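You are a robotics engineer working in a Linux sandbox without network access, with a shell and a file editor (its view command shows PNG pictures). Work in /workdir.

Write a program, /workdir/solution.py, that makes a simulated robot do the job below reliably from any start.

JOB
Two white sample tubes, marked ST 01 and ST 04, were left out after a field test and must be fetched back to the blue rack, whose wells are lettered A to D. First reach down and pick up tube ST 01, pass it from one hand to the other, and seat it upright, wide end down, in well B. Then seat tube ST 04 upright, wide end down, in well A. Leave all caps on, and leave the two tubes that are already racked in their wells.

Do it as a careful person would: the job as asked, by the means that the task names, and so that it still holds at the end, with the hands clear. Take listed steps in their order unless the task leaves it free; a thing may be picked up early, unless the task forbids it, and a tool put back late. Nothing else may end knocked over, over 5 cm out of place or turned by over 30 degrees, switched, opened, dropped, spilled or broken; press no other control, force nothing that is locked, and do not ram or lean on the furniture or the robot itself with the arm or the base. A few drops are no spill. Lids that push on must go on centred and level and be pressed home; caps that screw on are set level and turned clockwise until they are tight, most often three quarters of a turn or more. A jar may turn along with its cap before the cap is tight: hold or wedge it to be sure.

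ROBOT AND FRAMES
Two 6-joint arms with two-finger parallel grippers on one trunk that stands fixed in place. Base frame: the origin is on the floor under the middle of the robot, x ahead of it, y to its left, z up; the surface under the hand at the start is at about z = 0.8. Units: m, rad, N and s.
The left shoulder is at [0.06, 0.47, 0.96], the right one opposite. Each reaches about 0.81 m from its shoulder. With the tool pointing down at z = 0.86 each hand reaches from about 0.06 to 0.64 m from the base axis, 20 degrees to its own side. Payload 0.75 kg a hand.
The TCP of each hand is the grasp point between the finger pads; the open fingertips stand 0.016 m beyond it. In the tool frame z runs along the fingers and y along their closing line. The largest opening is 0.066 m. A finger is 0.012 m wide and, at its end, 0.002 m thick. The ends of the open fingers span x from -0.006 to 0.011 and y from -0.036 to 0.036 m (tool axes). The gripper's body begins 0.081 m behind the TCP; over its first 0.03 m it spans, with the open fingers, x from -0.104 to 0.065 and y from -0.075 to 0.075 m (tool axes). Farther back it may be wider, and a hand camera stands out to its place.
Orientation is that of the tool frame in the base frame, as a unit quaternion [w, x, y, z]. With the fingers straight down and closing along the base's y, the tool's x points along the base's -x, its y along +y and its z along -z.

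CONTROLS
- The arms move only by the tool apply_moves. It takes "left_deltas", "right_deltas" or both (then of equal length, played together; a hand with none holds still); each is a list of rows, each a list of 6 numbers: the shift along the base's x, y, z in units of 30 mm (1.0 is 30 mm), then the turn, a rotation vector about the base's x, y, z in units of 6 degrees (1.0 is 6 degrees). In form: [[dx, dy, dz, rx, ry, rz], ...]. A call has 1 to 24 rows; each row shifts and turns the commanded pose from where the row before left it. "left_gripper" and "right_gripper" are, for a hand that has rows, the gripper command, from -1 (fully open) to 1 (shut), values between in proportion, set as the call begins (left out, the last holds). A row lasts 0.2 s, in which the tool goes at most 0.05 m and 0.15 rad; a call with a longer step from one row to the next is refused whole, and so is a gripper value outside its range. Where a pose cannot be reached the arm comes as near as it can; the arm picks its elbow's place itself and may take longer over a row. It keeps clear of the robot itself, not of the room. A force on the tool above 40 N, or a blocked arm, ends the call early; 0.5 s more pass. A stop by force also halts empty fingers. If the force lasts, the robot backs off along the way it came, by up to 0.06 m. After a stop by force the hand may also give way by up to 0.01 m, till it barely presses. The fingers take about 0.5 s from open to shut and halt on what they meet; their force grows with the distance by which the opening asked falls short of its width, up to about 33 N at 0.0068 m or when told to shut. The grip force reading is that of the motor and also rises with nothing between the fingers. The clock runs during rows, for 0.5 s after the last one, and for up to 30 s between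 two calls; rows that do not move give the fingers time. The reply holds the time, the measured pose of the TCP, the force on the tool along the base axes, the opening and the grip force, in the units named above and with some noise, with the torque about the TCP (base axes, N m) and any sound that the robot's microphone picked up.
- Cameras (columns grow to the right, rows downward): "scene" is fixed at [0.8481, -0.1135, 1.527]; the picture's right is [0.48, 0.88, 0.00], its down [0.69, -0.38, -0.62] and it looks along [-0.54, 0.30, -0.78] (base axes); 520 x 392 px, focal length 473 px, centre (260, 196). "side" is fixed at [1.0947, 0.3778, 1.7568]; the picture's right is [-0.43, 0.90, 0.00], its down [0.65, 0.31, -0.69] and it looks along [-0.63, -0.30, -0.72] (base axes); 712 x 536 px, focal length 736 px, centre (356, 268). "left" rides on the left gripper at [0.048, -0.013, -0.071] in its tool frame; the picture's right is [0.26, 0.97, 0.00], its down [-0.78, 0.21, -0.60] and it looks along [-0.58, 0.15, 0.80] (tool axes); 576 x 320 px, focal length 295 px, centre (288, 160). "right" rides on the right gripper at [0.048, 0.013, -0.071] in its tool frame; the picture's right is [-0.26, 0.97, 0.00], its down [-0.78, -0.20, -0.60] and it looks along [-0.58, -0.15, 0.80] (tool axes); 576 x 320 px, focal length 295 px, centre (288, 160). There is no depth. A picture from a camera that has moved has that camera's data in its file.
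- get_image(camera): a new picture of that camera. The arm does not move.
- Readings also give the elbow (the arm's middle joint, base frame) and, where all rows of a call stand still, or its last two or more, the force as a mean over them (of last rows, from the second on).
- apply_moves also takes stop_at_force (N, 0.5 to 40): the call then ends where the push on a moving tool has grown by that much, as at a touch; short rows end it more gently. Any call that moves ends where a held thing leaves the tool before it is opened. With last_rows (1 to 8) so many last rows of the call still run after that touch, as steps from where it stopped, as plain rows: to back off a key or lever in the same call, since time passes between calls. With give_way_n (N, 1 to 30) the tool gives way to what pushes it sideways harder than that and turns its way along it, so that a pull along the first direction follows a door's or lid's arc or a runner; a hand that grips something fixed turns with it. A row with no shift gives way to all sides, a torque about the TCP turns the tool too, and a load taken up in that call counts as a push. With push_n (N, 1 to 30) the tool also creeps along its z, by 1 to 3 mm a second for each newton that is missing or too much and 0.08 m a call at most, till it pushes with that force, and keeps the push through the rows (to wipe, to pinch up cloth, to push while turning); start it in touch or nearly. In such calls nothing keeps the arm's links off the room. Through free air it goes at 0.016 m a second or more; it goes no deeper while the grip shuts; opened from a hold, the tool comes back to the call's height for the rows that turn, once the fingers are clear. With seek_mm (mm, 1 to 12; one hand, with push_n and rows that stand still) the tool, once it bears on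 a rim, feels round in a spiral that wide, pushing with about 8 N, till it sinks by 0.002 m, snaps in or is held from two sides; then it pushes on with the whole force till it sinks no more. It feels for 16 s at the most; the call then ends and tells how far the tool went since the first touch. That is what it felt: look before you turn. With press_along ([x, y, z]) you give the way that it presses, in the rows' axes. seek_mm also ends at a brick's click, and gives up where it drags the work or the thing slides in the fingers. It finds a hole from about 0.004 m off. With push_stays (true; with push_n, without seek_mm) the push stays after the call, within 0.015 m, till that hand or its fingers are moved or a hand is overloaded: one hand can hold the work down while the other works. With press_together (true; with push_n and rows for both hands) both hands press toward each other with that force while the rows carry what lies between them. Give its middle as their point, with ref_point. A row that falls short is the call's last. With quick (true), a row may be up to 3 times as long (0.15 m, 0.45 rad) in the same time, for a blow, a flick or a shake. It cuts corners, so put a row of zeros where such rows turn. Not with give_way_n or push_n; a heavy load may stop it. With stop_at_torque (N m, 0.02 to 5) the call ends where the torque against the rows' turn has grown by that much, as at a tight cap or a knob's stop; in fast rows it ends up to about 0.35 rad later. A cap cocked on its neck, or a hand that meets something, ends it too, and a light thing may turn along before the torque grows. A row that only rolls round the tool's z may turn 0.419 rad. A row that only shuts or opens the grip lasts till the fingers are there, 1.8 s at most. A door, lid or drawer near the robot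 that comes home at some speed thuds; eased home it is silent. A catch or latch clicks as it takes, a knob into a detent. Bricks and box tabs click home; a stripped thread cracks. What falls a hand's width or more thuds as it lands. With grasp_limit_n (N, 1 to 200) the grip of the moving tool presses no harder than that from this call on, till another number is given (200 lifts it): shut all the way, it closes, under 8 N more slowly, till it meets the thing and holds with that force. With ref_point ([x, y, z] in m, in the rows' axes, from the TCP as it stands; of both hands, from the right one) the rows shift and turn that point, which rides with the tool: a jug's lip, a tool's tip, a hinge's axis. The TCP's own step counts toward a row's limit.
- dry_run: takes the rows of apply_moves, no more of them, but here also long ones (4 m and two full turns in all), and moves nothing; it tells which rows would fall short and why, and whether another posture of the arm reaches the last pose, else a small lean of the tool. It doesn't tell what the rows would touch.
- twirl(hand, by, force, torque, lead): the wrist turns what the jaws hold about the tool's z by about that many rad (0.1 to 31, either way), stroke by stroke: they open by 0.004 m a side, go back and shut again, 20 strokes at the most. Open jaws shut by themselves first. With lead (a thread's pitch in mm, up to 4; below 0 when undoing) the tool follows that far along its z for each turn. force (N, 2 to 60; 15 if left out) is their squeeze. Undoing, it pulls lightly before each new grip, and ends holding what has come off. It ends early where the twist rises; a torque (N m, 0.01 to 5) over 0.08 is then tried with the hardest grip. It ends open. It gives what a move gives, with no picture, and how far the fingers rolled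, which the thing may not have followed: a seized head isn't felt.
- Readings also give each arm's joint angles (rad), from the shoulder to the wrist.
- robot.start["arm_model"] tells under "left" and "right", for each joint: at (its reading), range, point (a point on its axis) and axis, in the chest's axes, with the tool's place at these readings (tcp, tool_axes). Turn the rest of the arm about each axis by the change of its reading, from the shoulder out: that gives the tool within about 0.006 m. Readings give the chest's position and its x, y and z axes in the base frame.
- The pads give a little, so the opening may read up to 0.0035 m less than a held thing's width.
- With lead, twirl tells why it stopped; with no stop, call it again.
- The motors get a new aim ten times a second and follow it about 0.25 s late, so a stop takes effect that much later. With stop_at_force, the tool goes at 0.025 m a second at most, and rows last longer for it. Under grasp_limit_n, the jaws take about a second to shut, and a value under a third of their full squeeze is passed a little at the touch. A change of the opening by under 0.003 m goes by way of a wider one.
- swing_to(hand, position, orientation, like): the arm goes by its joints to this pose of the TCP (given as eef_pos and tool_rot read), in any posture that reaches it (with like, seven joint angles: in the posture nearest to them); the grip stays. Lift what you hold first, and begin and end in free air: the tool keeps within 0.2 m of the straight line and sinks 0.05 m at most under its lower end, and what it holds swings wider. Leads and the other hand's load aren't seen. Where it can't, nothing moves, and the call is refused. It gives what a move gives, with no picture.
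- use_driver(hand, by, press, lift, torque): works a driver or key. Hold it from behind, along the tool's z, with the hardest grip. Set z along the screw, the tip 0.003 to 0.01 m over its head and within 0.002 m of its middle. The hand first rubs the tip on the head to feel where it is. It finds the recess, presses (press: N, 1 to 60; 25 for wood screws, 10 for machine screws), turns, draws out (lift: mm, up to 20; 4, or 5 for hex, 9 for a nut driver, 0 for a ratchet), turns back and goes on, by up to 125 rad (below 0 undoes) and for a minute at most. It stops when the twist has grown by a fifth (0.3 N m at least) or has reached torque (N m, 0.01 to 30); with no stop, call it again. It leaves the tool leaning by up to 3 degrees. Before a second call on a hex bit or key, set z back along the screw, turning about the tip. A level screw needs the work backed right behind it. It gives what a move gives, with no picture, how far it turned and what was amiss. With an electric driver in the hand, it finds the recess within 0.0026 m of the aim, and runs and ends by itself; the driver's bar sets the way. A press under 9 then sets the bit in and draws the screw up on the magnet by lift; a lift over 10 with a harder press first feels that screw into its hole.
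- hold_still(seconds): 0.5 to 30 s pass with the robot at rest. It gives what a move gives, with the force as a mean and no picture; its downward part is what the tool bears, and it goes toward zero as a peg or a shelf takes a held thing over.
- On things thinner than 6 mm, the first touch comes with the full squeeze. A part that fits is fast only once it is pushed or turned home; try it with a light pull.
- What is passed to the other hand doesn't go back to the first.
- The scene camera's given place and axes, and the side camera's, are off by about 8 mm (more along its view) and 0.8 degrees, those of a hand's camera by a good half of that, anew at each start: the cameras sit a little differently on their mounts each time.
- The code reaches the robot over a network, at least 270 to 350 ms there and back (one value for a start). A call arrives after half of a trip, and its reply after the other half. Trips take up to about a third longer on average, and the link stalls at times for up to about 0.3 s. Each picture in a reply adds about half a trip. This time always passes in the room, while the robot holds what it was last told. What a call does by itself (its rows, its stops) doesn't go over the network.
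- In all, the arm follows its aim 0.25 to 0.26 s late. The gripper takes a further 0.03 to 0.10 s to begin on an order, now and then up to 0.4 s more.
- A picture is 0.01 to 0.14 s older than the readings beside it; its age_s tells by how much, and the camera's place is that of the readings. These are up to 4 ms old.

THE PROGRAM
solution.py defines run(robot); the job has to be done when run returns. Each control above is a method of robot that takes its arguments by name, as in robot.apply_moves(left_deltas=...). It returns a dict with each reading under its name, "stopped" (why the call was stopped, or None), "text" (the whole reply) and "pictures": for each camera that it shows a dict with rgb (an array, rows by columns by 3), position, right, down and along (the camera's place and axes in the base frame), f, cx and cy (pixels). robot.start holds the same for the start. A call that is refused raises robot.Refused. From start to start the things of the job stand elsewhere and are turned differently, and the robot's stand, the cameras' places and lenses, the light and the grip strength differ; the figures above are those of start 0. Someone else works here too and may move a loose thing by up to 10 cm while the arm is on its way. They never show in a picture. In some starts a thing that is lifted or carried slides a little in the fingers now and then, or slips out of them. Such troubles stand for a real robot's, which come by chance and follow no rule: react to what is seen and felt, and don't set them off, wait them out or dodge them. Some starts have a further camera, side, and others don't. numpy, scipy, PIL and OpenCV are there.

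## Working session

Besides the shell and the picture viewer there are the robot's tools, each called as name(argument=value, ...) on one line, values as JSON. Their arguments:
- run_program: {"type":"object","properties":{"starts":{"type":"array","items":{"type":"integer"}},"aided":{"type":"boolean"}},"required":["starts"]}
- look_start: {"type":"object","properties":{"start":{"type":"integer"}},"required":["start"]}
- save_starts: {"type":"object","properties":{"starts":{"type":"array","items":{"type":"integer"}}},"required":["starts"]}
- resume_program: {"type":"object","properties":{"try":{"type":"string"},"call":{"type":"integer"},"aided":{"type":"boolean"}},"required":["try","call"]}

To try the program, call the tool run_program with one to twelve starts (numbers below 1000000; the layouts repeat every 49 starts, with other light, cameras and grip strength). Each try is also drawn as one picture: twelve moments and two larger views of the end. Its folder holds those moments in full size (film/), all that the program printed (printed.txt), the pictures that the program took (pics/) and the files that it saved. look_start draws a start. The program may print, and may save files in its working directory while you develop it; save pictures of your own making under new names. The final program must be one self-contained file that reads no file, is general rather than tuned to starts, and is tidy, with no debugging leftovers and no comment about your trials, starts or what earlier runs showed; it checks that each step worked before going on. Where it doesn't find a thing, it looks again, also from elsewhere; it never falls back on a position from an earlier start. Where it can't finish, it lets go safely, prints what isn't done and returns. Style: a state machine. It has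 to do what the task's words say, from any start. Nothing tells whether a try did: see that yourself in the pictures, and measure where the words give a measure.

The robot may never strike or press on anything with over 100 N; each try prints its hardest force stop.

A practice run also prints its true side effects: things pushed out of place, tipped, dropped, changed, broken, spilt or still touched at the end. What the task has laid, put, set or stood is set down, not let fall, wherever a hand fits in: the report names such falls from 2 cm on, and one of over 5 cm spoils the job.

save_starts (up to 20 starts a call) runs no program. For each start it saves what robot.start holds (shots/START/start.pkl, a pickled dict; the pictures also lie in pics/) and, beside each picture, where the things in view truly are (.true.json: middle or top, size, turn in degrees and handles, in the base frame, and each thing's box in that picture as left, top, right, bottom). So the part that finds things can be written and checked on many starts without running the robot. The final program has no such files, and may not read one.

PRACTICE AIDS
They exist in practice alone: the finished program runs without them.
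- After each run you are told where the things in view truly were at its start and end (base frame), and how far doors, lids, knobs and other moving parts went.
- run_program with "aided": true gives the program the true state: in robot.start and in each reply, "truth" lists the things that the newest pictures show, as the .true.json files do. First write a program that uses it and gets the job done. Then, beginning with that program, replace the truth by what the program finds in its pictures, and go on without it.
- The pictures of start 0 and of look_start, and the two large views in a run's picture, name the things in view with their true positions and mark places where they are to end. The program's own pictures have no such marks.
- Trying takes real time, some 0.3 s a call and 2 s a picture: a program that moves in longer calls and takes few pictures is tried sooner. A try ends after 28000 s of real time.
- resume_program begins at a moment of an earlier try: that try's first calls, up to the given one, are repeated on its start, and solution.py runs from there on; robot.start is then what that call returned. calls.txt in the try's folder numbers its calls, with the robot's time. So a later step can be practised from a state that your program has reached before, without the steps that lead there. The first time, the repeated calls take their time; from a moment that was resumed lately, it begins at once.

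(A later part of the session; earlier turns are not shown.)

```bash
cd /workdir/dev; cat p6_job.py
```

```text
# ---------------------------------------------------------------------- the job

ORDERS = {"ST 01": "B", "ST 04": "A"}
TO_BE_PASSED = "ST 01"
PITCHES = (8, 15, 22, 29, 36)
GIVING_GRIPS = side_grips({0.155: 0, 0.097: 1}, PITCHES[:4])
TAKING_GRIPS = side_grips({0.097: 0, 0.089: 0.4, 0.155: 0}, PITCHES[:4])
SEATING_GRIPS = side_grips({0.125: 0, 0.105: 0.2, 0.145: 0.2}, PITCHES)
LYING_GRIPS = side_grips({0.125: 0, 0.105: 0.2, 0.145: 0.2}, (0, 10, 20, 30), depth=-0.007)
DETOUR_COST = 25  # of standing a tube on the table to grasp it anew
# For a tube that lies far off: by its collar, the hand leaning back over its foot.
FAR_GRIPS = [(side_grip(0.058, -pitch * DEG, -0.007, np.pi), DETOUR_COST) for pitch in (20, 30, 40)]
TRIES_PER_HOLD, MOST_FRESH_STARTS = 4, 20


class State(enum.Enum):
    SURVEY = "find the rack and the tubes"
    IDENTIFY = "read the labels"
    REARRANGE = "stand a tube where its label can be seen"
    CHOOSE = "choose the next tube and the hand for it"
    REACH = "reach for the tube"
    GRASP = "grasp the tube"
    LIFT = "lift the tube"
    PRESENT = "hold the tube out to the other hand"
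    LET_GO = "leave the tube to the other hand"
    HOVER = "bring the tube over its well"
    OBSERVE = "bring the free hand's camera to the well"
    ALIGN = "line the tube up with its well"
    LOWER = "lower the tube into its well"
    RELEASE = "release the tube"
    PUT_DOWN = "stand the tube on the table"
    DRAW_BACK = "draw the hands back for a fresh start"
    FINISH = "take the hands clear"
    GIVE_UP = "let go safely"
    DONE = "done"


class Job:
    """The state machine: each state is a method that returns the next state."""

    def __init__(self, robot):
        self.world = World(robot)
        self.failures = Setback, robot.Refused
        self.tube = self.hand = None  # the tube whose turn it is, and the hand that is to grasp it
        self.grips = []               # the grips that it may use, with their costs
        self.stance = None            # the tool pose that it is bound for
        self.after_lift = None        # the state that is due while the tube is held
        self.fresh_starts = 0
        self.tries_left = 0           # with the present hold on the tube

    def run(self):
        state = State.SURVEY
        while state is not State.DONE:
            try:
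                state = getattr(self, state.name.lower())()
            except self.failures as failure:
                print(f"Could not {state.value}: {failure}")
                for hand in self.world.hands:
                    hand.shun(hand.joints)
                state = State.DRAW_BACK
        for line in self.left_undone() or ["Both tubes are seated in their wells."]:
            print(line)

    def waiting(self):
        """The tubes that are still to be seated, in their order."""
        return [tube for name in ORDERS for tube in self.world.tubes if tube.name == name and not self.is_seated(tube)]

    def left_undone(self):
        tubes = self.world.tubes
        lines = [f"Not done: {name} is not seated in well {letter}." for name, letter in ORDERS.items()
                 if not any(tube.name == name and self.is_seated(tube) for tube in tubes)]
        if not any(tube.name == TO_BE_PASSED and tube.receiver for tube in tubes):
            lines.append(f"Not done: {TO_BE_PASSED} has not been passed from hand to hand.")
        return lines + [f"Not done: the {hand.name} hand found no safe place to put its tube down."
                        for hand in self.world.hands if hand.load]

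    @property
    def well(self):
        return well_pose(self.world.rack, ORDERS[self.tube.name])

    @property
    def over_well(self):
        """Where the tube first hovers, from its well: above it, and aside from its neighbours."""
        offsets = [(self.well.p - tube.pose.p) * [1, 1, 0] for tube in self.world.resting(self.tube)]
        return 0.075 * UP + 0.012 * sum(unit(offset) for offset in offsets if length(offset) < 0.1)

    def seating_stance(self, hand, grip):
        return best_stance(hand, self.well, grip, self.world.things(self.tube), NARROW_OPENING, self.over_well,
                           self.world.eyes_on(self.well))

    def is_seated(self, tube):
        return (tube.set_down and not tube.lost and self.world.well_holding(tube.pose) == ORDERS[tube.name]
                and tube.pose.p[2] < TABLE_Z + WELL_FLOOR + 0.007 and tube.pose.axis[2] > np.cos(4 * DEG))

    # Taking stock.

    def survey(self):
        self.world.survey()
        return State.CHOOSE if self.world.tubes[0].name else State.IDENTIFY

    def identify(self):
        world, self.after_lift = self.world, State.PUT_DOWN
        for view in itertools.chain(world.fixed_views(), map(world.glance, world.hands)):
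            world.read_labels(view)
        for attempt, tube in zip(range(12), itertools.cycle(sorted(world.tubes, key=lambda tube: tube.middle[0]))):
            if not (world.name_tubes() or tube.holder):
                hands = sorted(world.hands, key=lambda hand: length(hand.shoulder - tube.middle))
                hand = hands[int(attempt % 6 in (2, 3) and length(hands[1].shoulder - tube.middle) < 0.8)]
                if not world.inspect(hand, tube, tube.label_prospects):
                    world.park(hand.other)
        return State.CHOOSE if world.name_tubes(lead=0.4) else State.REARRANGE

    def rearrange(self):
        self.world.forget_names()
        if self.tube and self.tube.holder:
            return State.PUT_DOWN
        self.plan(min(self.world.tubes, key=lambda tube: self.plan(tube, State.PUT_DOWN)), State.PUT_DOWN)
        return State.REACH

    def seatable(self, hand, grips):
        """These grips, with what it costs this hand to seat the tube in each added."""
        return [(grip, cost + self.seating_stance(hand, grip)[0]) for grip, cost in grips]

    def taking_grips(self, taker, giver_grip):
        grips = [(grip, cost) for grip, cost in TAKING_GRIPS if abs(grip.p[2] - giver_grip.p[2]) > 0.045]
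        return [(grip, min(cost, DETOUR_COST)) for grip, cost in self.seatable(taker, grips)]

    def ways(self, hand):
        """What this hand could do with the tube: the state that would follow the lift, and the grips for that."""
        tube, upright = self.tube, self.tube.pose.axis[2] > 0.97
        if tube.name and upright and (tube.receiver is hand or not (tube.receiver or tube.name == TO_BE_PASSED)):
            yield State.HOVER, self.seatable(hand, SEATING_GRIPS)
        if tube.name and not (upright and tube.receiver is hand):
            yield State.PRESENT, [(grip, cost + 4 + min(more for _, more in self.taking_grips(hand.other, grip)))
                                  for grip, cost in (GIVING_GRIPS if upright else FAR_GRIPS)]
        surcharge = DETOUR_COST + 3 * (tube.receiver is hand.other)
        yield State.PUT_DOWN, ([(grip, cost + surcharge) for grip, cost in SEATING_GRIPS]
                               + [(grip, cost + surcharge + 1) for grip, cost in LYING_GRIPS])

    def plan(self, tube, only=None):
        """Makes it this tube's turn and settles on the cheapest way to go on with it; gives the cost."""
        self.tube = tube
        cost, self.hand, self.after_lift, self.grips = min(
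            ((float(best_grasp(hand, tube.pose, grips, self.world.things(tube))[0]), hand, state, grips)
             for hand in self.world.hands for state, grips in self.ways(hand) if only in (None, state)),
            key=lambda plan: plan[0])
        return cost

    def must_make_room(self, first, second):
        """Whether the second tube hinders the first so much that it is safer to stand it aside."""
        hindered = self.plan(first)
        second.lost = True
        gain = hindered - self.plan(first)
        second.lost = False
        return gain > self.plan(second, State.PUT_DOWN) - DETOUR_COST + 2.5 + self.fresh_starts / 4

    def choose(self):
        waiting = self.waiting()
        if self.tube and self.tube.holder:
            self.tries_left -= 1
            return self.after_lift if self.tries_left > 0 else State.PUT_DOWN
        if not waiting:
            return State.FINISH
        if not (len(waiting) > 1 and self.must_make_room(*waiting) or np.isfinite(self.plan(waiting[0]))):
            raise Setback(f"{waiting[0].name} is out of reach")
        return State.REACH

    # Grasping, from the table or from the other hand.

    def reach(self):
        world, hand, tube = self.world, self.hand, self.tube
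        if not (tube.holder or world.park(hand.other)) and world.park(hand):
            world.park(hand.other)
        _, self.stance, opening = best_grasp(hand, tube.pose, self.grips, world.obstacles(hand, tube))
        if not self.stance:
            raise Setback("there is no room for the hand")
        ready = self.stance.shifted(STAND_OFF * backward(self.stance, tube.pose))
        if not tube.holder:
            overhead = np.r_[ready.p[:2], TABLE_Z + 0.3]
            world.inspect(hand, tube, lambda eyes: -12 * length(eyes - overhead))
        hand.open(opening)
        world.bring(hand, ready)
        return State.GRASP

    def grasp(self):
        world, hand, tube = self.world, self.hand, self.tube
        back, sighted = backward(self.stance, tube.pose), False
        if not tube.holder:
            world.watch()
        for gap, shift, tilt in ((0.042, 0.012, 3 * DEG), (0, 0.005, 1.5 * DEG), (0, 0.003, DEG)):
            if world.sight(world.hand_view(hand), tube, shift if sighted else 0.012, tilt):
                sighted = True
            elif gap or sighted:
                world.watch()
            else:
                raise Setback("the hand's camera does not show the tube")
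            hand.glide(self.stance.shifted(gap * back), tube.pose.axis, across=0.004 if gap else 0.002)
        if not hand.close():
            raise Setback("the fingers have missed the tube")
        hand.load, self.tries_left = hand.tool.inverse() @ tube.pose, TRIES_PER_HOLD
        giver, tube.holder, tube.set_down = tube.holder, hand, False
        if giver:
            giver.load, tube.receiver, self.after_lift = None, hand, State.HOVER
        return State.LET_GO if giver else State.LIFT

    def lift(self):
        self.hand.glide(self.hand.tool.shifted(0.05 * UP))
        self.world.check_grip(self.tube)
        return self.after_lift

    def present(self):
        world, giver = self.world, self.tube.holder
        self.hand, self.grips = giver.other, self.taking_grips(giver.other, giver.load.inverse())
        grip, _ = min(self.grips, key=lambda option: option[1], default=(None, None))
        tool = grip and meeting_place(giver, grip, world.things(), world.taken_places())
        if not tool:
            return State.PUT_DOWN
        world.park(self.hand)
        world.bring(giver, tool)
        world.check_grip(self.tube)
        return State.REACH

    def let_go(self):
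        giver = self.hand.other
        giver.open()
        giver.glide(giver.tool.shifted(STAND_OFF * backward(giver.tool, self.tube.pose)))
        self.world.check_grip(self.tube)
        return State.HOVER

    # Seating.

    def hover(self):
        world, hand = self.world, self.tube.holder
        cost, self.stance = self.seating_stance(hand, hand.load.inverse())
        if not np.isfinite(cost):
            return State.PUT_DOWN
        if not world.park(hand.other):
            raise Setback(f"the {hand.other.name} hand cannot get out of the way")
        halts = self.stance.shifted(0.21 * UP + np.outer([0.03, 0.06, 0.09, 0.12], backward(self.stance, self.well)))
        if world.go(hand, halts[np.argsort(hand.overstretch(halts), kind="stable")]):
            world.check_grip(self.tube)
            self.stance = self.seating_stance(hand, hand.load.inverse())[1]
        world.bring(hand, self.stance.shifted(self.over_well))
        return State.OBSERVE

    def observe(self):
        world, hand, well = self.world, self.tube.holder, self.well
        fixed_sight = [*world.eyes_on(well), well.at(1)][0] - well.p

        def appeal(eyes):
            sights = eyes - well.at(WELL_DEPTH)
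            return (2 * ramp(angle_between(sights, fixed_sight), 60 * DEG) - 14 * length(sights)
                    - 3 * np.abs(unit(sights)[:, 2] - 0.65))

        needed = well.point(np.vstack([0.03 * SIDES[::9] + WELL_DEPTH * UP, 0.018 * SIDES[::9] + 0.11 * UP]))
        points = np.vstack([needed, well.at(np.array([0.05, 0.14, 0.17])),
                            world.rack.point([(x, y, 0.015) for x in (-0.035, 0.035) for y in (0, 0.11)])])
        ahead = hand.spheres(hand.solve(self.stance.shifted(np.outer([0, STAND_OFF], backward(self.stance, well)))))
        for least in (50, 40, 30, 19):
            if not world.look_at(hand.other, points, appeal, self.tube, ahead.reshape(-1, 4)):
                break
            view = world.hand_view(hand.other)
            if world.tie_to_rack(view, view.camera.p, 0.012, 2.5 * DEG) >= least and view.look(needed)[1].all():
                break
            hand.other.shun(hand.other.joints)
        return State.ALIGN

    def measure(self, shift, tilt):
        """Notes where the held tube is seen; gives its pose in its well's frame."""
        hand = self.tube.holder
        seen = self.world.measure_at_rack(self.tube, hand.other, shift, tilt)
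        hand.note_load(seen)
        return self.well.inverse() @ seen

    def steer(self, height, **options):
        """Moves the tube upright onto its well's axis, its foot so high above the floor. Tells whether it got down."""
        hand, goal = self.tube.holder, self.well.shifted(height * UP)
        hand.glide(lining_up(hand.held, goal) @ hand.tool, **options)
        return hand.held.p[2] < goal.p[2] + 0.004

    def align(self):
        self.measure(0.012, 3 * DEG)
        self.steer(WELL_DEPTH + 0.022)
        self.measure(0.006, 1.5 * DEG)
        for attempt in range(6):
            self.steer(WELL_DEPTH + 0.007, across=0.0008, along=0.003)
            seen = self.measure(0.004, 1.5 * DEG)
            if length(seen.p[:2]) < 0.0013 + 0.0002 * attempt and angle_between(seen.axis, UP) < 2 * DEG:
                return State.LOWER
        raise Setback("the tube does not come to rest over the well")

    def lower(self):
        for height in (WELL_DEPTH + 0.001, WELL_DEPTH - 0.005, WELL_DEPTH - 0.011):
            if not self.steer(height, pace=0.003, across=0.0015, along=0.003, deeper=WELL_DEPTH):
                break
        seen = self.measure(0.004, 1.5 * DEG)
        if seen.p[2] > WELL_DEPTH - 0.004 or length(seen.p[:2]) > 0.006:
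            raise Setback("the tube has not gone into the well")
        for _ in range(3):
            self.steer(0.001, pace=0.004, across=0.003, along=0.003, deeper=0.003, attempts=3)
            if self.measure(0.004, 1.5 * DEG).p[2] < 0.005:
                return State.RELEASE
        raise Setback("the tube does not reach the well's floor")

    def leave(self):
        """Opens the hand a little and draws it back from the tube, which stays where it is."""
        tube, hand = self.tube, self.tube.holder
        hand.relax()
        tube.resting, tube.holder, tube.unclear_to, centred = tube.pose, None, [], hand.tool
        hand.open(NARROW_OPENING)
        hand.glide(centred.shifted(0.008 * UP), across=0.003)
        hand.glide(centred.shifted(0.012 * UP + STAND_OFF * backward(centred, Pose())))
        hand.open()

    def release(self):
        tube, observer = self.tube, self.tube.holder.other
        tube.set_down = True
        self.leave()
        tube.resting = self.world.measure_at_rack(tube, observer, 0.004, 2 * DEG)
        if not self.is_seated(tube):
            tube.set_down = False
            raise Setback("the tube is not seated")
        return State.CHOOSE

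    # Starting afresh, and ending.

    def put_down(self):
        world, hand = self.world, self.tube.holder
        y = 0 if self.tube in self.waiting()[:1] else world.rack.point([0, 0.35, 0])[1]
        tool = standing_place(hand, world.things(), world.taken_places(), y)
        if not tool:
            raise Setback("there is no room on the table")
        world.bring(hand, tool.shifted(0.06 * UP))
        world.check_grip(self.tube)
        hand.glide(lining_up(hand.held, Pose((*hand.held.p[:2], TABLE_Z + 0.025))) @ hand.tool)
        hand.touch_down()
        self.leave()
        return State.DRAW_BACK

    def draw_back(self):
        for hand in sorted(self.world.hands, key=lambda hand: bool(hand.load)):
            hand.doubt = FLAW_DOUBT
            with contextlib.suppress(*self.failures):
                self.world.withdraw(hand)
                if not hand.load:
                    hand.open()
        self.fresh_starts += 1
        return State.SURVEY if self.fresh_starts < MOST_FRESH_STARTS else State.GIVE_UP

    def finish(self):
        for hand in self.world.hands * 2:
            self.world.park(hand)
        self.world.watch()
        return State.DONE

    def give_up(self):
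        self.world.unsure = False
        for _ in range(3):
            with contextlib.suppress(*self.failures):
                if any(hand.load for hand in self.world.hands):
                    self.put_down()
            self.draw_back()
        return State.DONE


def run(robot):
    Job(robot).run()
```

```bash
cd /workdir/dev; cat p5_world.py
```

```text
# -------------------------------------------------------------------- the world

TRUNK_SPHERES = np.vstack([rod((0, 0, 0.85), (0, 0, 1.5), 0.05, 12),                   # its post
                           rod((0.165, -0.36, 0.795), (0.165, 0.36, 0.795), 0.052, 13)])  # the edge of its deck
TUBE_TOPS = TUBE_LENGTH + WELL_FLOOR
FAR_OFF = np.array([0, 0, -100])
SEARCH_PATCHES = [(x, y, TABLE_Z) for x in (0.32, 0.48, 0.64) for y in (-0.3, -0.1, 0.1, 0.3, 0.5)]


class Tube:
    """A tube: where it is, what it is called and what has been done with it."""

    def __init__(self):
        self.resting, self.holder, self.lost = Pose(FAR_OFF), None, True
        self.set_down = False  # whether it was let go on a well's floor
        self.strayed = False   # whether the present survey has found it in a new place
        self.unclear_to = []   # the fixed cameras that cannot make it out where it is
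        self.misses = 0        # how often in a row a close look has not shown it
        self.forget_name()

    def forget_name(self):
        self.name, self.receiver = None, None
        self.votes = dict.fromkeys(DIGIT_STROKES, 0.0)
        self.sides_seen = np.zeros(len(SIDES), bool)

    @property
    def pose(self):
        return self.holder.held if self.holder else self.resting

    @property
    def middle(self):
        return self.pose.at(TUBE_MIDDLE)

    def sides_facing(self, eyes):
        """For each of a row of camera places, the sides of the tube on which it could read a label."""
        sights = self.pose.local(eyes) - LABEL_HEIGHT * UP
        return unit(sights * [1, 1, 0]) @ SIDES.T > np.cos(45 * DEG)

    def label_prospects(self, eyes):
        """Rates a row of camera places by how well they show sides of the tube that are yet unseen."""
        sights = eyes - self.middle
        distance = length(sights) ** 2 / length(np.cross(sights, self.pose.axis))
        return 1.3 * np.sqrt((self.sides_facing(eyes) & ~self.sides_seen).sum(1)) - 20 * np.maximum(distance - 0.4, 0)


class World:
    """What is known of the rack, the tubes and the cameras, and the ways to find out more."""

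    def __init__(self, robot):
        self.robot = robot
        self.hands = left, right = Hand(robot, "left"), Hand(robot, "right")
        left.other, right.other = right, left
        self.fixed = {name: View(picture) for name, picture in sorted(robot.start["pictures"].items())
                      if name not in ("left", "right")}
        self.rack = None
        self.tubes = [Tube(), Tube()]   # those that were left out
        self.racked = [Tube(), Tube()]  # those in the occupied wells
        self.unsure = True              # whether something may stand where nothing is known

    def resting(self, but=None):
        """The tubes that are at a known place and in no hand."""
        return [tube for tube in self.tubes + self.racked if not (tube.lost or tube.holder or tube is but)]

    def lost(self):
        return [tube for tube in self.tubes if tube.lost]

    def well_holding(self, pose):
        """The letter of the well that the foot of a tube in this pose is in, if any."""
        for letter in WELL_Y if self.rack else "":
            foot = well_pose(self.rack, letter).local(pose.p)
            if length(foot[:2]) < 0.013 and -0.015 < foot[2] < WELL_DEPTH - 0.003:
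                return letter
        return None

    # Pictures.

    def picture(self, camera):
        return self.robot.get_image(camera=camera)["pictures"][camera]

    def fixed_views(self):
        """New views of the fixed cameras, each taken only when it is asked for."""
        for name, earlier in self.fixed.items():
            view = View(self.picture(name))
            view.camera = earlier.camera
            yield view

    def eyes_on(self, well):
        """The places of the fixed cameras that have this well, and a tube in it, in their pictures."""
        return [view.camera.p for view in self.fixed.values() if view.look(well.at(np.array([0, 0.15])))[1].all()]

    def hand_view(self, hand):
        return hand.view(self.picture(hand.name))

    def arm_spheres(self, view, but=None):
        return np.vstack([hand.spheres(hand.joints, loaded=not (but and but.holder is hand))
                          for hand in self.hands if hand is not view.hand] + [hand.upper_arm() for hand in self.hands])

    def unblocked(self, view, target, but=None):
        """The view, masked where an arm or a tube is in front of the target point."""
        parts = [placed(tube.pose, TUBE_SPHERES[1:]) for tube in self.resting(but)]
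        return view.without(np.vstack([self.arm_spheres(view, but)] + parts), target)

    def view_of(self, view, tube):
        """The view, masked where something is in front of this tube."""
        view, letter = self.unblocked(view, tube.pose.at(0.15), tube), self.well_holding(tube.pose)
        if letter:
            hide_near_wall(view, well_pose(self.rack, letter))
        return view

    def share_in_sight(self, view, tube):
        return self.view_of(view, tube).look(tube.pose.at(np.linspace(0.05, 0.19, 15)))[1].mean()

    # What is in the way.

    def things(self, but=None):
        """Spheres that cover the table, the robot's trunk, the rack and the resting tubes."""
        table = [(0.45, 0, TABLE_Z + self.unsure * TUBE_TOPS - 1000, 1000)]
        shoulders = [rod(hand.shoulder - 0.12 * UP, hand.shoulder, 0.075, 3) for hand in self.hands]
        tubes = [placed(tube.pose, TUBE_SPHERES) for tube in self.resting(but)]
        return np.vstack([table, TRUNK_SPHERES, *shoulders, *tubes] + (
            [placed(self.rack, RACK_SPHERES)] if self.rack else []))

    def obstacles(self, hand, but=None):
        """All that this hand has to keep clear of, except for one tube."""
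        other = hand.other
        return np.vstack([self.things(but), other.upper_arm(),
                          other.spheres(other.joints, loaded=not (but and but.holder))])

    def taken_places(self):
        return [tube.middle for tube in self.resting()] + [well_pose(self.rack, letter).p for letter in WELL_Y]

    # Going places.

    def go(self, hand, tools):
        """Takes the hand to the first of these tool poses to which there is a clear way."""
        for goal in hand.solve(tools):
            corners = hand.route(goal, self.obstacles(hand)) if np.isfinite(goal).all() else None
            if corners is not None:
                for start, end in zip(corners, corners[1:]):
                    self.walk(hand, start, end)
                return True
        return False

    def walk(self, hand, start, end):
        """Goes between two joint positions, with a look before each stretch that passes low by a tube."""
        stops = np.linspace(start, end, int(hand.span(start, end)[0] / 0.1) + 2)
        for i in range(len(stops) - 1):
            if hand.lowest(stops[i + 1]) < TUBE_TOPS and any(
                    hand.clearance(stops[i + 1, None], placed(tube.pose, TUBE_SPHERES)) < 0.1
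                    for tube in self.resting()):
                if i:
                    hand.travel(stops[i])
                self.watch()
        hand.travel(end)

    def bring(self, hand, tool):
        """Takes the hand to this tool pose, with the other one out of the way if need be."""
        tools = Pose(tool.p[None], tool.R)
        if not (self.go(hand, tools) or not hand.other.load and self.park(hand.other) and self.go(hand, tools)):
            hand.shun(hand.solve(tools))
            raise Setback(f"there is no clear way for the {hand.name} hand")

    def park(self, hand):
        """Takes the hand up and aside, near to its own shoulder."""
        inward = -np.sign(hand.shoulder[1])
        tools = Pose(hand.shoulder + [[0.3, 0.08 * inward, 0.17], [0.28, 0, 0.22], [0.3, 0, 0.29]],
                     about(2, 15 * DEG * inward) @ about(1, 60 * DEG) @ LEVEL_TOOL)
        return length(hand.tool.p - tools.p).min() < 0.04 or self.go(hand, tools)

    def withdraw(self, hand):
        """Draws a hand straight up to above the tubes, or else back, where that way is clear."""
        rise = max(TUBE_TOPS + 0.035 - hand.lowest(hand.joints), 0) * UP
        back = STAND_OFF * backward(hand.tool, Pose())
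        for shift in (rise, rise / 2, rise / 4) if hand.load else (rise, rise + back, rise / 2 + back, back):
            path = hand.solve(hand.tool.shifted(np.linspace(0 * shift, shift, 12)), hand.joints)
            if np.isfinite(path).all():
                gaps = hand.clearance(path, self.obstacles(hand))
                if gaps.min() > min(gaps[0], 0.02) - 0.005 and (hand.load or gaps[-1] > 0.025):
                    hand.glide(hand.tool.shifted(shift), across=0.008, along=0.008)
                    return

    def look_at(self, hand, points, appeal, but=None, keep_off=np.zeros((0, 4))):
        """Takes the hand to where its camera has a good view of these points."""
        blockers = self.obstacles(hand, but)
        return self.go(hand, lookouts(hand, points, appeal, np.vstack([self.obstacles(hand), keep_off]),
                                      blockers[blockers[:, 2] > TABLE_Z + 0.05]))

    # Finding things anywhere.

    def survey(self):
        """Finds the rack and each tube that no hand holds."""
        for tube in self.tubes:
            if tube.holder and not tube.holder.load:
                tube.resting, tube.holder = self.settled(Pose((*tube.holder.tool.p[:2], TABLE_Z))), None
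            tube.lost = not tube.holder
        self.unsure, rack_found = True, False
        for attempt, views in enumerate(self.survey_views()):
            rack_found = rack_found or self.find_rack(views)
            if rack_found and self.find_tubes(views, thoroughly=attempt > 0):
                if all(tube.strayed for tube in self.tubes):
                    self.forget_names()
                for tube in self.resting():
                    tube.strayed = False
                    tube.unclear_to = [name for name, view in zip(self.fixed, views) if self.stays(view, tube) is False]
                self.unsure = False
                return
        for tube in self.tubes:
            tube.misses = 0
        raise Setback("a tube is not to be seen" if rack_found else "the rack is not to be seen")

    def survey_views(self):
        """Sets of views: as things are, with the hands aside, and with a hand over each part of the table,
        from where the lost tubes were last seen outward."""
        yield list(self.fixed_views())
        for hand in self.hands:
            self.park(hand)
        yield list(self.fixed_views())
        last_seen = np.array([(*tube.middle[:2], TABLE_Z) for tube in self.lost() or self.tubes])
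        patches = np.vstack([last_seen[within_work_area(last_seen)], SEARCH_PATCHES])
        for patch in patches[np.argsort(cdist(patches, last_seen).min(1))]:
            hand = min(self.hands, key=lambda hand: bool(hand.load) + length(hand.shoulder - patch))
            points = patch + np.vstack([0.1 * SIDES[::6], 0.06 * SIDES[3::12] + 0.18 * UP])
            if self.park(hand.other) and self.look_at(hand, points, lambda eyes: 3 * unit(eyes - patch)[:, 2]):
                yield [*self.fixed_views(), self.glance(hand)]

    def rack_in(self, view):
        """The fit of the rack that clearly beats all others in a view, or None; its known place is favoured."""
        fits = search_rack(view.without(self.arm_spheres(view), FAR_OFF))
        if self.rack:
            fits = [fit for fit in fits if fit.pose.R[:, 0] @ self.rack.R[:, 0] > 0]
            for fit in fits:
                fit.merit += 35 * (rack_gap(fit.pose, self.rack) < 0.02)
        best = max(fits, key=lambda fit: fit.merit, default=None)
        rivals = [fit.merit for fit in fits if rack_gap(fit.pose, best.pose) > 0.03]
        return best if best and best.merit > max(rivals + [25]) + 15 else None

    def find_rack(self, views):
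        """Looks for the rack anywhere in these views, and ties the fixed cameras among them to it."""
        fits = [fit for fit in map(self.rack_in, views) if fit]
        if not fits:
            return False
        best = max(fits, key=lambda fit: fit.merit)
        poses = [fit.pose for fit in fits if rack_gap(fit.pose, best.pose) < 0.05]
        x, y, _ = np.mean([pose.p for pose in poses], 0)
        forward = np.mean([pose.R[:, 0] for pose in poses], 0)
        letters = [self.well_holding(tube.resting) for tube in self.tubes] + OCCUPIED
        rack = Pose((x, y, TABLE_Z), about(2, np.arctan2(forward[1], forward[0])))
        if not self.rack or rack_gap(rack, self.rack) > 0.006:
            self.rack = rack
        for tube, letter in zip(self.tubes + self.racked, letters):
            if letter:
                tube.resting = well_pose(self.rack, letter)
        for tube in self.racked:
            tube.lost = False
        for name, view in zip(self.fixed, views):
            if self.tie_to_rack(view, view.camera.p, 0.012, 0.5 * DEG):
                self.fixed[name] = view
        return True

    def find_tubes(self, views, thoroughly):
        """Looks for the lost tubes where they were and standing elsewhere; thoroughly, also fallen or
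        partly hidden. Tells whether all are found.

        Where the fixed cameras have twice led a hand to no tube, only close looks count.
        """
        if any(tube.misses > 1 for tube in self.lost()):
            for tube in self.lost():
                tube.lost = tube.misses > 1 or not any(self.stays(view, tube) for view in views)
            views = [view for view in views if view.hand]
        for tube in self.lost():
            tube.lost = not any(self.stays(view, tube) for view in views)
        if self.lost():
            fits = [fit for view in views for fit in standing_tubes(view.without(self.arm_spheres(view), FAR_OFF))]
            while self.lost() and self.claim(fits):
                pass
        while thoroughly and self.lost() and self.claim([
                fit for view in views for search in (standing_tubes, fallen_tubes)
                for fit in search(self.unblocked(view, FAR_OFF))]):
            pass
        return not self.lost()

    def claim(self, fits):
        """Takes the best sighting that is of no known tube for the lost tube that was nearest to it."""
        def gap(fit, pose):
            return length(fit.pose.at(TUBE_MIDDLE) - pose.at(TUBE_MIDDLE))

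        fits = [fit for fit in fits if all(gap(fit, tube.pose) > 0.035 for tube in self.resting())]
        if fits:
            best = max(fits, key=lambda fit: fit.merit + 0.2 * sum(gap(fit, other.pose) < 0.03 for other in fits))
            tube = min(self.lost(), key=lambda tube: gap(best, tube.pose))
            tube.strayed |= gap(best, tube.pose) > 0.03
            tube.resting, tube.lost = self.settled(best.pose), False
        return bool(fits)

    def settled(self, pose):
        """A tube that is seen upright in a well stands on the well's floor."""
        letter = self.well_holding(pose)
        return well_pose(self.rack, letter) if letter and pose.axis[2] > 0.99 else pose

    # Finding things near where they are expected.

    def stays(self, view, tube):
        """Whether a view shows a tube in its place; None if too much of that is hidden."""
        if self.share_in_sight(view, tube) < 0.8:
            return None
        fit = fit_tube([self.view_of(view, tube)], tube.middle, tube.pose.axis, slack_of(0.004, DEG), tube.pose)
        return bool(fit.merit > 1.1 and length(fit.pose.at(TUBE_MIDDLE) - tube.middle) < 0.012)

    def watch(self):
        """Makes sure, as far as the fixed cameras show it, that no tube and the rack have not been moved."""
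        doubts = {tube: None for tube in self.resting(self.racked[1])}
        for name, view in zip(self.fixed, self.fixed_views()):
            for tube in [tube for tube in doubts if name not in tube.unclear_to]:
                verdict = self.stays(view, tube)
                if verdict:
                    del doubts[tube]
                elif verdict is False:
                    doubts[tube] = False
            if not doubts:
                return
        if False in doubts.values():
            raise Setback("something is no longer in its place")

    def tie_to_rack(self, view, pivot, shift, tilt):
        """Corrects a view's camera by where it shows the rack; tells how many of the rack's edges it shows."""
        fit = fit_rack(self.unblocked(view, self.rack.p), self.rack, pivot, shift, tilt)
        if fit:
            if view.hand:
                view.hand.correct(fit.pose, self.rack, RACK_MARKS)
            view.camera = self.rack @ fit.pose.inverse() @ view.camera
        return fit.found if fit else 0

    def glance(self, hand):
        """A hand's view; both are corrected by the rack where that is well in the picture."""
        view = self.hand_view(hand)
        if self.rack and view.look(np.array([well_pose(self.rack, letter).p for letter in WELL_Y]))[1].all():
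            self.tie_to_rack(view, view.camera.p, 0.012, 2.5 * DEG)
        return view

    def spot(self, views, tube, shift, tilt):
        """Where these views show a tube: near its expected place or else farther off. None if they do not."""
        views = [self.view_of(view, tube) for view in views]
        for wider in (1, 2.5):
            fit = track_tube(views, tube.pose, wider * shift, wider * tilt)
            if fit:
                middle = fit.pose.at(TUBE_MIDDLE)
                if all(length(middle - other.middle) > min(length(middle - tube.middle), 0.04)
                       for other in self.resting(tube)):
                    return fit.pose
        return None

    def sight(self, view, tube, shift, tilt):
        """Learns from a view of a tube its label and the flaws of the hand that took it. Tells whether it is there."""
        seen = self.spot([view], tube, shift, tilt)
        if seen:
            self.note_label(view, tube, seen)
        if seen and view.hand:
            view.hand.correct(seen, tube.pose, TUBE_MARKS)
            view.camera = view.hand.tool @ view.hand.mount
        return bool(seen)

    def inspect(self, hand, tube, appeal):
        """Has a hand look at a resting tube from a place that appeals; tells whether there is such a place."""
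        if not self.look_at(hand, tube.pose.at(np.linspace(0.02, 0.19, 5)), appeal, tube):
            return False
        self.watch()
        view = self.glance(hand)
        tube.misses = 0 if self.sight(view, tube, 0.015, 3 * DEG) else tube.misses + 1
        if tube.misses:
            raise Setback("the hand's camera does not show the tube")
        self.read_labels(view, tube)
        return True

    def check_grip(self, tube):
        """Notes where the fixed cameras show a held tube."""
        views = [view for view in self.fixed_views() if self.share_in_sight(view, tube) > 0.45]
        for chosen, shift in itertools.product(subsets(views), (0.01, np.array([0.006, 0.006, 0.025]))):
            seen = self.spot(chosen, tube, shift, 4 * DEG)
            if seen:
                tube.holder.note_load(seen)
                return

    def measure_at_rack(self, tube, observer, shift, tilt):
        """Finds a tube relative to the rack, from as many cameras as agree on it."""
        close_up = self.hand_view(observer)
        tied = self.tie_to_rack(close_up, close_up.camera.p, 0.004, 0.7 * DEG)
        views = [view for view in self.fixed_views()
                 if self.tie_to_rack(view, self.rack.p, (0.005, 0.005, 0.002), np.array([0.2, 0.2, 1.5]) * DEG)]
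        for chosen in subsets([close_up] + views):
            seen = (len(chosen) > 1 or tied and close_up in chosen) and self.spot(chosen, tube, shift, tilt)
            if seen:
                self.note_label(close_up, tube, seen)
                return seen
        raise Setback("the tube cannot be made out at the rack")

    # Telling the tubes apart.

    def note_label(self, view, tube, seen):
        """Notes what a view shows of a tube's label. A label that belies its name voids both names."""
        reading = read_label(self.view_of(view, tube), seen)
        if reading and reading[0]:
            name, sureness = reading
            if tube.name not in (None, name) and sureness > 0.5:
                self.forget_names()
                raise Setback(f"the tube is marked {name}")
            tube.votes[name] += sureness
        elif reading:
            tube.sides_seen |= tube.sides_facing(view.camera.p[None])[0]

    def read_labels(self, view, but=None):
        for tube in self.resting(but):
            if tube in self.tubes and not tube.name and view.look(tube.pose.at(LABEL_HEIGHT)[None])[1].all():
                self.sight(view, tube, *((0.015, 3 * DEG) if view.hand else (0.004, 0.5 * DEG)))

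    def name_tubes(self, lead=1.0):
        """Names both tubes once the labels read so far give one way of naming them this lead."""
        names = list(DIGIT_STROKES)
        first, second = (tube.votes[names[0]] - tube.votes[names[1]] for tube in self.tubes)
        if abs(first - second) >= lead:
            for tube, name in zip(self.tubes, names if first > second else names[::-1]):
                tube.name = name
        return self.tubes[0].name is not None

    def forget_names(self):
        for tube in self.tubes:
            tube.forget_name()
```

```bash
cd /workdir/dev; cat debug.py; cat p4_plan.py; ls /workdir; ls /workdir/runs 2>/dev/null | tail -8
```

```text
# ---- dev hooks (not part of the final program)
import pickle as _pk, time as _time, traceback as _tb
_LOG=open('log.txt','w'); _S=dict(truth=None,t=0,n=0,pics=0,job=None,k=0,truths=[],state='')
def _log(*a): print('%6.1f #%d'%(_S['t'],_S['n']),*a,file=_LOG,flush=True)
def _mm(v): return np.round(np.asarray(v)*1000,1).tolist()
def _dg(v): return np.round(np.asarray(v)/DEG,1).tolist()
class _Proxy:
    def __init__(s,r):
        s.r=r; s.start=dict(r.start); s.Refused=r.Refused; _S['truth']=r.start.get('truth'); s.rec=open('replies.pkl','wb')
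        if _OPT.get('resume'):
            base=_pk.load(open('/workdir/runs/%s/replies.pkl'%_OPT['resume'],'rb'))
            s.start=dict(base); s.start.update({k:v for k,v in r.start.items() if k!='pictures'}); s.start['pictures']={c:r.get_image(camera=c)['pictures'][c] for c in base['pictures']}
        if _OPT.get('noside'): s.start['pictures']={k:v for k,v in s.start['pictures'].items() if k!='side'}
        _pk.dump(s.start,s.rec)
    def __getattr__(s,name):
        def call(**kw):
            try: r=getattr(s.r,name)(**kw)
            except s.r.Refused as e: _log('REFUSED',name,e,_dg(kw.get('like',0))); raise
            _S['n']+=1; _S['t']=r.get('t',_S['t']); _pk.dump((name,kw,r if name=='get_image' else {k:v for k,v in r.items() if k!='pictures'}),s.rec); s.rec.flush()
            if name=='get_image':
                _S['pics']+=1
                if r.get('truth'):
                    _S['truth']=r['truth']
                    if kw['camera'] in ('scene','side'):
                        now=[(t['centre'],t.get('tilt')) for t in r['truth'] if t['name'] in('sample tube','blue tube rack')]
                        new=[x for x in now if all(length(np.subtract(x[0],y))>.004 for y in _S['truths'])]
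                        _S['truths']+=[x[0] for x in new]
                        if new: _log('  truth new',new)
            for l in r.get('text','').split('\n'):
                if 'out of reach' in l or 'sound' in l or 'heard' in l: _log('TEXT',l)
            if r.get('stopped'): _log('STOPPED',r['stopped'])
            if 'sound' in r and r['sound']: _log('SOUND',r['sound'])
            return r
        return call
def _true_tubes():
    return [t for t in (_S['truth'] or []) if t['name']=='sample tube']
def _wrap(cls,name,after):
    f=getattr(cls,name)
    def g(self,*a,**k):
        T=_time.process_time(); r=f(self,*a,**k); after(self,r,_time.process_time()-T,*a,**k); return r
    setattr(cls,name,g)
_DROPS=list(_OPT.get('drop',[]))
for _st in State:
    if _st is not State.DONE:
        def _mk(name):
            f=getattr(Job,name)
            def g(self):
                _log('==',name.upper(),self.hand and self.hand.name,self.tube and self.tube.name)
                try:
                    if _DROPS and self.tube and self.tube.holder and _DROPS[0] in (name,name+self.tube.name[-1]):
                        _DROPS.pop(0); h=self.tube.holder; _log('TEST DROP')
                        if _OPT.get('slide'):
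                            h.robot.apply_moves(**{h.name+'_deltas':[[0]*6]*5,h.name+'_gripper':-1.0})
                        elif _OPT.get('sag'):
                            h.robot.apply_moves(**{h.name+'_deltas':[[0]*6]*3,h.name+'_gripper':1-2*_OPT['sag']/FULL_OPENING})
                        elif _OPT.get('knock'):
                            b=backward(h.tool,Pose()); D=h.name+'_deltas'; G=h.name+'_gripper'
                            h.robot.apply_moves(**{D:[[0]*6]*5+[[*(.5*b),0,0,0]]*4,G:-1.0})
                            h.robot.apply_moves(**{D:[[0]*6]*5+[[*(-.7*b),0,0,0]]*5+[[0]*6]*3,G:.8})
                            r=h.robot.apply_moves(**{D:[[*(.5*b+.4*UP),0,0,0]]*4+[[0]*6]*3,G:1.0}); h.update(r); h.aim=h.joints; h.aim_known=False; h.take_reply(r)
                        elif _OPT.get('out'):
                            g=np.random.default_rng(_S['n']); d=unit((h.tool.p-h.shoulder)*[1,1,0]); d=about(2,g.uniform(-1,1)*_OPT['out']*DEG)@d; w=np.cross(UP,d)
                            h.robot.apply_moves(**{h.name+'_deltas':[[*(.3*d),*w]]*7+[[0,0,-.6,0,0,0]]*4+[[0]*6]*3})
                            b=backward(h.tool,Pose())
                            h.robot.apply_moves(**{h.name+'_deltas':[[0]*6]*10+[[*(.8*UP-.3*d),*-w]]*7,h.name+'_gripper':-1.0})
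                            r=h.robot.apply_moves(**{h.name+'_deltas':[[0]*6]*5,h.name+'_gripper':1.0}); h.update(r); h.aim=h.joints; h.aim_known=False; h.take_reply(r)
                        else:
                            b=backward(h.tool,Pose())*.03/.03; s=np.cross(b,UP)*np.random.default_rng(_S['n']).choice([-.4,.4])
                            h.robot.apply_moves(**{h.name+'_deltas':[[*(b+s),0,0,0]]*3+[[0,0,1,0,0,0]]*6+[[0]*6]*5+[[*(-b-s),0,0,0]]*3,h.name+'_gripper':-1.0})
                            r=h.robot.apply_moves(**{h.name+'_deltas':[[0]*6]*5,h.name+'_gripper':1.0}); h.update(r); h.aim=h.joints; h.aim_known=False; h.take_reply(r)
                        h.robot.apply_moves(**{h.name+'_deltas':[[0]*6]*5,h.name+'_gripper':1.0})
                    return f(self)
                except Setback as e: _log('!! SETBACK',e); raise
            setattr(Job,name,g)
        _mk(_st.name.lower())
_tt=track_tube
def track_tube(views,expected,shift,tilt):
    f=_tt(views,expected,shift,tilt); _S['k']+=1
    _pk.dump(dict(views=[(v.image.astype(np.uint8),v.camera.p,v.camera.R,v.f,v.centre) for v in views],expected=(expected.p,expected.R),shift=shift,tilt=tilt,got=f and (f.pose.p,f.pose.R),truth=_S['truth']),open('trk%03d.pkl'%_S['k'],'wb'))
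    _log('  track',_S['k'],''.join(v.hand.name[0] if v.hand else 'F' for v in views),f and ('like %.2f %d/%d'%(f.likeness,f.found,f.in_sight),_mm(f.pose.at(.125)-expected.at(.125)),_dg(f.pose.axis-expected.axis)))
    return f
_rl=read_label
def read_label(v,p):
    r=_rl(v,p); _log('  label',np.round(p.p,2),r); return r
def _after_measure(self,r,T,tube,*a):
    well=well_pose(self.rack,ORDERS[tube.name])
    s=well.inverse()@r; tr=''; W=[t for t in _S['truth'] or [] if t['name']=='rack well '+ORDERS[tube.name]]
    if W and _true_tubes():
        w=np.array(W[0]['top']); t=min(_true_tubes(),key=lambda t:length(np.array(t['centre'])-w-s.at(.095))); tr=('TRUE c',_mm(np.array(t['centre'])-w-.095*UP),'tilt',t['tilt'],'ft',t['foot_top_z'])
    _log('  measure foot',_mm(s.p),'c',_mm(s.at(.095)-.095*UP),'tilt',_dg(s.axis[:2]),*tr)
_wrap(World,'measure_at_rack',_after_measure)
_fr=fit_rack
def fit_rack(v,rack,*a):
    r=_fr(v,rack,*a); np.size(a[1])>1 and a[1][0]>.01 or _log('  rack',v.hand.name if v.hand else 'F',r and (r.found,r.in_sight,_mm(r.pose.p-rack.p))); return r
_wrap(World,'survey',lambda s,r,T,*a: _log('  stock',np.round(s.rack.p,3),[(t.name,np.round(t.pose.p,3).tolist(),np.round(t.pose.axis,2).tolist()) for t in s.tubes],[(t['centre'],t['tilt']) for t in _true_tubes() if t['centre'][2]<.9]))
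_wrap(World,'stays',lambda s,r,T,v,t: r or _log('  stays',r,t.name,np.round(t.pose.p,3),'cam',np.round(v.camera.p,2)))
_wrap(Hand,'correct',lambda s,r,T,*a: _log('  error',s.name,_mm(s.tool.p-s.read.p),_dg(turn_vector(s.tool.R@s.read.R.T)),'misfit',_mm(s.misfit.p)))
_wrap(Hand,'route',lambda s,r,T,g,o: _log('  route',s.name,None if r is None else len(r),'cpu %.1f'%T,'q',_dg(g),'p',np.round(s.tool_at(g).p,3)))
_wrap(Hand,'travel',lambda s,r,T,c: _log('  arrived',s.name,'miss',_mm(s.tool_at(c).p-s.tool.p),'dq',_dg(c-s.joints)))
_wrap(Hand,'glide',lambda s,r,T,g,*a,**k: _log('  glided',s.name,'lead',_dg(s.aim-s.joints),'miss',_mm(g.p-s.tool.p),_dg(s.tool.step_to(g)[3:])))
_wrap(Hand,'close',lambda s,r,T: _log('  closed',s.name,s.opening))
def _grip(h):
    g=squared(h.load.inverse()); return 'h %.1f off %s pitch %.1f roll %.1f'%(g.p[2]*1000,_mm(g.p[:2]),np.arcsin(-g.R[2,2])/DEG,np.arcsin(g.R[2,1])/DEG)
_wrap(World,'check_grip',lambda s,r,T,t: _log('  grip',t.holder.name,_grip(t.holder),t.holder.opening))
if _OPT.get('blind'):
    _sta=standing_tubes
    def standing_tubes(v):
        r=_sta(v) if v.hand or _S.get('found') else []
        v.hand and _log('  standing',v.hand.name,[(np.round(f.pose.p[:2],3).tolist(),round(f.merit,2)) for f in r]); return r
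    _fal=fallen_tubes
    def fallen_tubes(v):
        r=_fal(v) if v.hand or _S.get('found') or _OPT['blind']>1 else []
        v.hand and _log('  fallen',v.hand.name,[(np.round(f.pose.p,3).tolist(),np.round(f.pose.axis,2).tolist(),round(f.merit,2)) for f in r]); return r
    _wrap(World,'survey',lambda s,r,T: _S.update(found=1))
if _OPT.get('move'):
    _MV={'ST 01':1,'ST 04':1}; _br=World.bring
    def _bring(self,hand,tool):
        j=_S['job']; t=j.tube
        if not hand.load and not t.holder and _MV.pop(t.name,0):
            g=np.random.default_rng(int(abs(t.pose.p[0])*1e5))
            for _ in range(50):
                a=g.uniform(0,7); d=g.uniform(.02,.1)*np.array([np.cos(a),np.sin(a),0]); q=hand.solve(Pose(tool.p[None]+d,tool.R))
                if np.isfinite(q).all() and hand.clearance(q,self.obstacles(hand,t))[0]>.03: break
            _log('TEST MOVE',np.round(-d,3)); t.resting=t.resting.shifted(d); j.stance=j.stance.shifted(d); tool=tool.shifted(d)
            if _OPT['move']>1:
                w=self.watch; self.watch=lambda:None
                try:
                    if hand.clearance(q,placed(t.pose.shifted(-d),TUBE_SPHERES))[0]>.03: return _br(self,hand,tool)
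                finally: self.watch=w
        return _br(self,hand,tool)
    World.bring=_bring
if _OPT.get('swap'):
    _nt=World.name_tubes
    def _name(self,**k):
        r=_nt(self,**k)
        if r and not _S.get('swapped'):
            _S['swapped']=1; a,b=self.tubes; a.name,b.name=b.name,a.name; _log('TEST SWAP')
        return r
    World.name_tubes=_name
if _OPT.get('swap',0)>1:
    _nl=World.note_label
    def _note(self,view,tube,seen):
        if _S.get('swapped')==1 and not tube.set_down: return
        if _S.get('swapped')==1:
            _S['swapped']=2; self.forget_names(); raise Setback('TEST the tube is marked otherwise')
        _nl(self,view,tube,seen)
    World.note_label=_note
if _OPT.get('far'): FAR_GRIPS[:]=[(g,0) for g,c in FAR_GRIPS]
if _OPT.get('nolabel'):
    _rl2=read_label
    def read_label(v,p):
        r=_rl2(v,p)
        return r if _S['job'].fresh_starts else r and (None,0)
def run(robot):
    T=_time.time(); p=_Proxy(robot)
    try: _S['job']=Job(p); _S['job'].run()
    except Exception: _log(_tb.format_exc()); print(_tb.format_exc()[-600:])
    _log('END real %.0f cpu %.0f pics %d'%(_time.time()-T,_time.process_time(),_S['pics']))

# ------------------------------------------------------------- choosing postures

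STAND_OFF = 0.085


def side_grip(height, pitch, depth, roll=0):
    """The tool, in a tube's frame, that holds it at this height with the fingers pitched down;
    the tube's axis passes so deep behind the TCP."""
    axes = about(1, pitch) @ about(0, roll) @ LEVEL_TOOL
    return Pose(height * UP - axes @ [0.003, 0, -depth], axes)


def side_grips(height_costs, pitches, depth=0.003):
    """Grips, each with a cost, among those that keep the cap off the gripper's body."""
    return [(side_grip(height, pitch * DEG, depth), cost + 0.015 * abs(pitch - 22))
            for (height, cost), pitch in itertools.product(height_costs.items(), pitches)
            if (TUBE_LENGTH - height) * np.sin(pitch * DEG) < 0.055]


def backward(tools, tube):
    """The direction in which the hand draws away from a tube."""
    square = unit(np.cross(tube.axis, tools.R[..., 1]))
    return np.where((square * tools.axis).sum(-1, keepdims=True) > 0, -square, square)


def squared(grip):
    """The grip, turned about the tube so that the hand comes along the tube frame's x."""
    x, y, _ = -backward(grip, Pose())
    return Pose(R=about(2, -np.arctan2(y, x))) @ grip


def posture_costs(hand, tools, shifts, obstacles, opening=FULL_OPENING, loaded=False):
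    """How awkward each of a row of tool poses is, together with these shifts of it."""
    joints = hand.solve(tools)
    postures = [joints] + [hand.solve(tools.shifted(shift), joints) for shift in shifts]
    stretch = np.array([hand.stretch(tools.shifted(shift)) for shift in [0, *shifts]])
    leeway = np.abs(np.array(postures)[:, :, None] - hand.limits).min((0, 2, 3))
    costs = (0.3 * np.abs(joints[:, 3]) + 0.1 * np.abs(joints[:, 5]) + ramp(5 * DEG - leeway, 5 * DEG)
             + 0.5 * np.max([np.abs(other - joints)[:, 3] for other in postures], 0)
             + 40 * np.maximum(stretch.max(0) - EASY_STRETCH, 0) + 10 * np.maximum(0.25 - stretch.min(0), 0)
             + np.max([hand.dislike(posture) for posture in postures], 0))
    costs[np.isnan(costs)] = np.inf
    rows = np.isfinite(costs)
    if rows.any():
        gaps = np.min([hand.gaps(joints[rows], obstacles, HOLDING_OPENING, loaded)]
                      + [hand.gaps(posture[rows], obstacles, opening, loaded) for posture in postures], 0)
        nearness = np.maximum(0.055 - gaps, 0) ** 2
        costs[rows] += np.where(gaps.min(1) > 0.002, 800 * nearness.max(1) + 150 * nearness.sum(1), np.inf)
    return costs


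def hidden_share(tools, tube, eye):
    """For a row of tool poses: how much of a tube the gripper's body hides from this eye."""
    points = tube.at(np.linspace(0.03, 0.19, 5))
    sights = points + np.multiply.outer(np.linspace(0.05, 0.25, 9), unit(eye - points))
    gaps = cdist(tools.local(sights.reshape(-1, 3)).reshape(-1, 3), PALM_SPHERES[:, :3]) - PALM_SPHERES[:, 3]
    return ramp(0.02 - gaps.min(1).reshape(-1, *sights.shape[:2]).min(1), 0.02).mean(1)


def best_stance(hand, tube, grip, obstacles, opening, rise=0.05 * UP, eyes=()):
    """The best side from which to have a tube in this grip, in sight of one of these eyes: its
    cost and the tool's pose."""
    tools = tube @ Pose(R=about(2, np.arange(0, 360, 4) * DEG)) @ squared(grip)
    back = STAND_OFF * backward(tools, tube)
    costs = posture_costs(hand, tools, [back / 2, back, rise], obstacles, opening)
    if eyes:
        shares = [hidden_share(tools, tube, eye) for eye in eyes]
        costs += 1.5 * np.min(shares, 0) + 0.3 * np.mean(shares, 0)
    return costs.min(), tools[np.argmin(costs)]


def best_grasp(hand, tube, grips, obstacles):
    """The cost, the tool's pose and the opening of the best grasp with one of these grips."""
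    best = np.inf, None, None
    for opening, surcharge in ((FULL_OPENING, 0), (NARROW_OPENING, 1.5)):
        for grip, cost in grips:
            if cost + surcharge < best[0]:
                more, tool = best_stance(hand, tube, grip, obstacles, opening)
                best = min(best, (cost + surcharge + more, tool, opening), key=lambda grasp: grasp[0])
    return best


def crowding(feet, others):
    """A cost for having a tube's foot near these other places."""
    gaps = cdist(feet[:, :2], np.array(others)[:, :2]).min(1)
    return np.where(gaps > 0.07, 8 * np.maximum(0.15 - gaps, 0), np.inf)


def meeting_place(giver, taker_grip, obstacles, others):
    """The giver's tool pose for passing its tube on: low, roomy and easy for both arms; or None."""
    taker, count = giver.other, 1500
    feet = RANDOM.uniform([0.28, -0.18, TABLE_Z + 0.04], [0.52, 0.18, TABLE_Z + 0.26], (count, 3))
    across = np.arctan2(*(taker.shoulder - giver.shoulder)[1::-1])
    headings = across + RANDOM.uniform(-40, 40, count) * DEG
    costs, tools = 4 * feet[:, 2] + crowding(feet, others), {}
    for hand, grip, heading in ((giver, squared(giver.load.inverse()), headings),
                                (taker, taker_grip, headings + np.pi + RANDOM.uniform(-35, 35, count) * DEG)):
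        tools[hand] = Pose(feet, about(2, heading)) @ grip
        costs += posture_costs(hand, tools[hand], [STAND_OFF * backward(tools[hand], Pose())], obstacles,
                               loaded=hand is giver)
    return tools[giver][np.argmin(costs)] if np.isfinite(costs.min()) else None


def standing_place(hand, obstacles, others, y):
    """The tool's pose for standing its tube on the table in front of the robot, near this y; or None."""
    count = 2000
    feet = RANDOM.uniform([0.28, -0.2, TABLE_Z], [0.42, 0.32, TABLE_Z], (count, 3))
    tools = Pose(feet, about(2, RANDOM.uniform(-np.pi, np.pi, count))) @ squared(hand.load.inverse())
    costs = (3 * crowding(feet, others) + 3 * np.abs(feet[:, 1] - y)
             + posture_costs(hand, tools, [0.06 * UP, STAND_OFF * backward(tools, Pose())], obstacles))
    return tools[np.argmin(costs)] if np.isfinite(costs.min()) else None


def lookouts(hand, points, appeal, obstacles, blockers):
    """Tool poses, best first, in which the hand's camera sees these points.

    appeal rates a row of places for the camera; blockers are spheres that it cannot see through.
    """
    count, sample = 12000, hand.open_view
    axes = (about(2, RANDOM.uniform(-np.pi, np.pi, count)) @ about(1, RANDOM.uniform(35, 115, count) * DEG)
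            @ about(0, RANDOM.normal(0, 20, count) * DEG) @ LEVEL_TOOL)
    aims = sample.rays(RANDOM.uniform([0.7, 0.35], [1.4, 1.3], (count, 2)) * sample.centre) @ sample.camera.R
    tools = Pose(points.mean(0), axes) @ hand.mount.shifted(-hand.mount.p) @ Pose(
        -aims * RANDOM.uniform(0.16, 0.45, (count, 1))) @ hand.mount.inverse()
    joints = hand.solve(tools)
    rows = np.isfinite(joints[:, 0]) & (tools.p[:, 2] > TABLE_Z + 0.17) & (tools.p[:, 0] > WORK_AREA[0, 0])
    if not rows.any():
        return tools[rows]
    joints, tools = joints[rows], tools[rows]
    cameras = tools @ hand.mount
    pixels = sample.project(sample.camera.point(cameras.local(points).reshape(-1, 3)))
    in_view = np.mean([sample.sample(pixels + nudge)[1] for nudge in ((20, 0), (-20, 0), (0, 20), (0, -20))], 0)
    scores = (appeal(cameras.p) + 10 * in_view.reshape(len(joints), -1).mean(1) - hand.dislike(joints)
              - 0.8 * length((joints - hand.joints) * JOINT_WEIGHTS) - 0.15 * np.abs(joints[:, [3, 5]]).sum(1)
              - 60 * hand.overstretch(tools) - 0.6 * ramp(0.4 - np.abs(joints[:, 4]), 0.2))
    best = np.argsort(-scores)[:400]
    sights = np.linspace(cameras.p[best, None], points, 16, axis=2)
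    blocked = (cdist(sights.reshape(-1, 3), blockers[:, :3]) < blockers[:, 3] + 0.008).any(1)
    gaps = hand.clearance(joints[best], obstacles)
    scores = scores[best] - 4 * blocked.reshape(sights.shape[:3]).any(2).mean(1) - 60 * np.maximum(0.06 - gaps, 0)
    order = np.argsort(-scores)
    return tools[best[order[gaps[order] > 0.035][:4]]]
__pycache__
dev
dev_v1
pics
runs
shots
solution.py
start0
034_start881088
034_start994802
035_start994802
037_start797988
037_start845210
037_start994802
038_start612345
038_start733001
```

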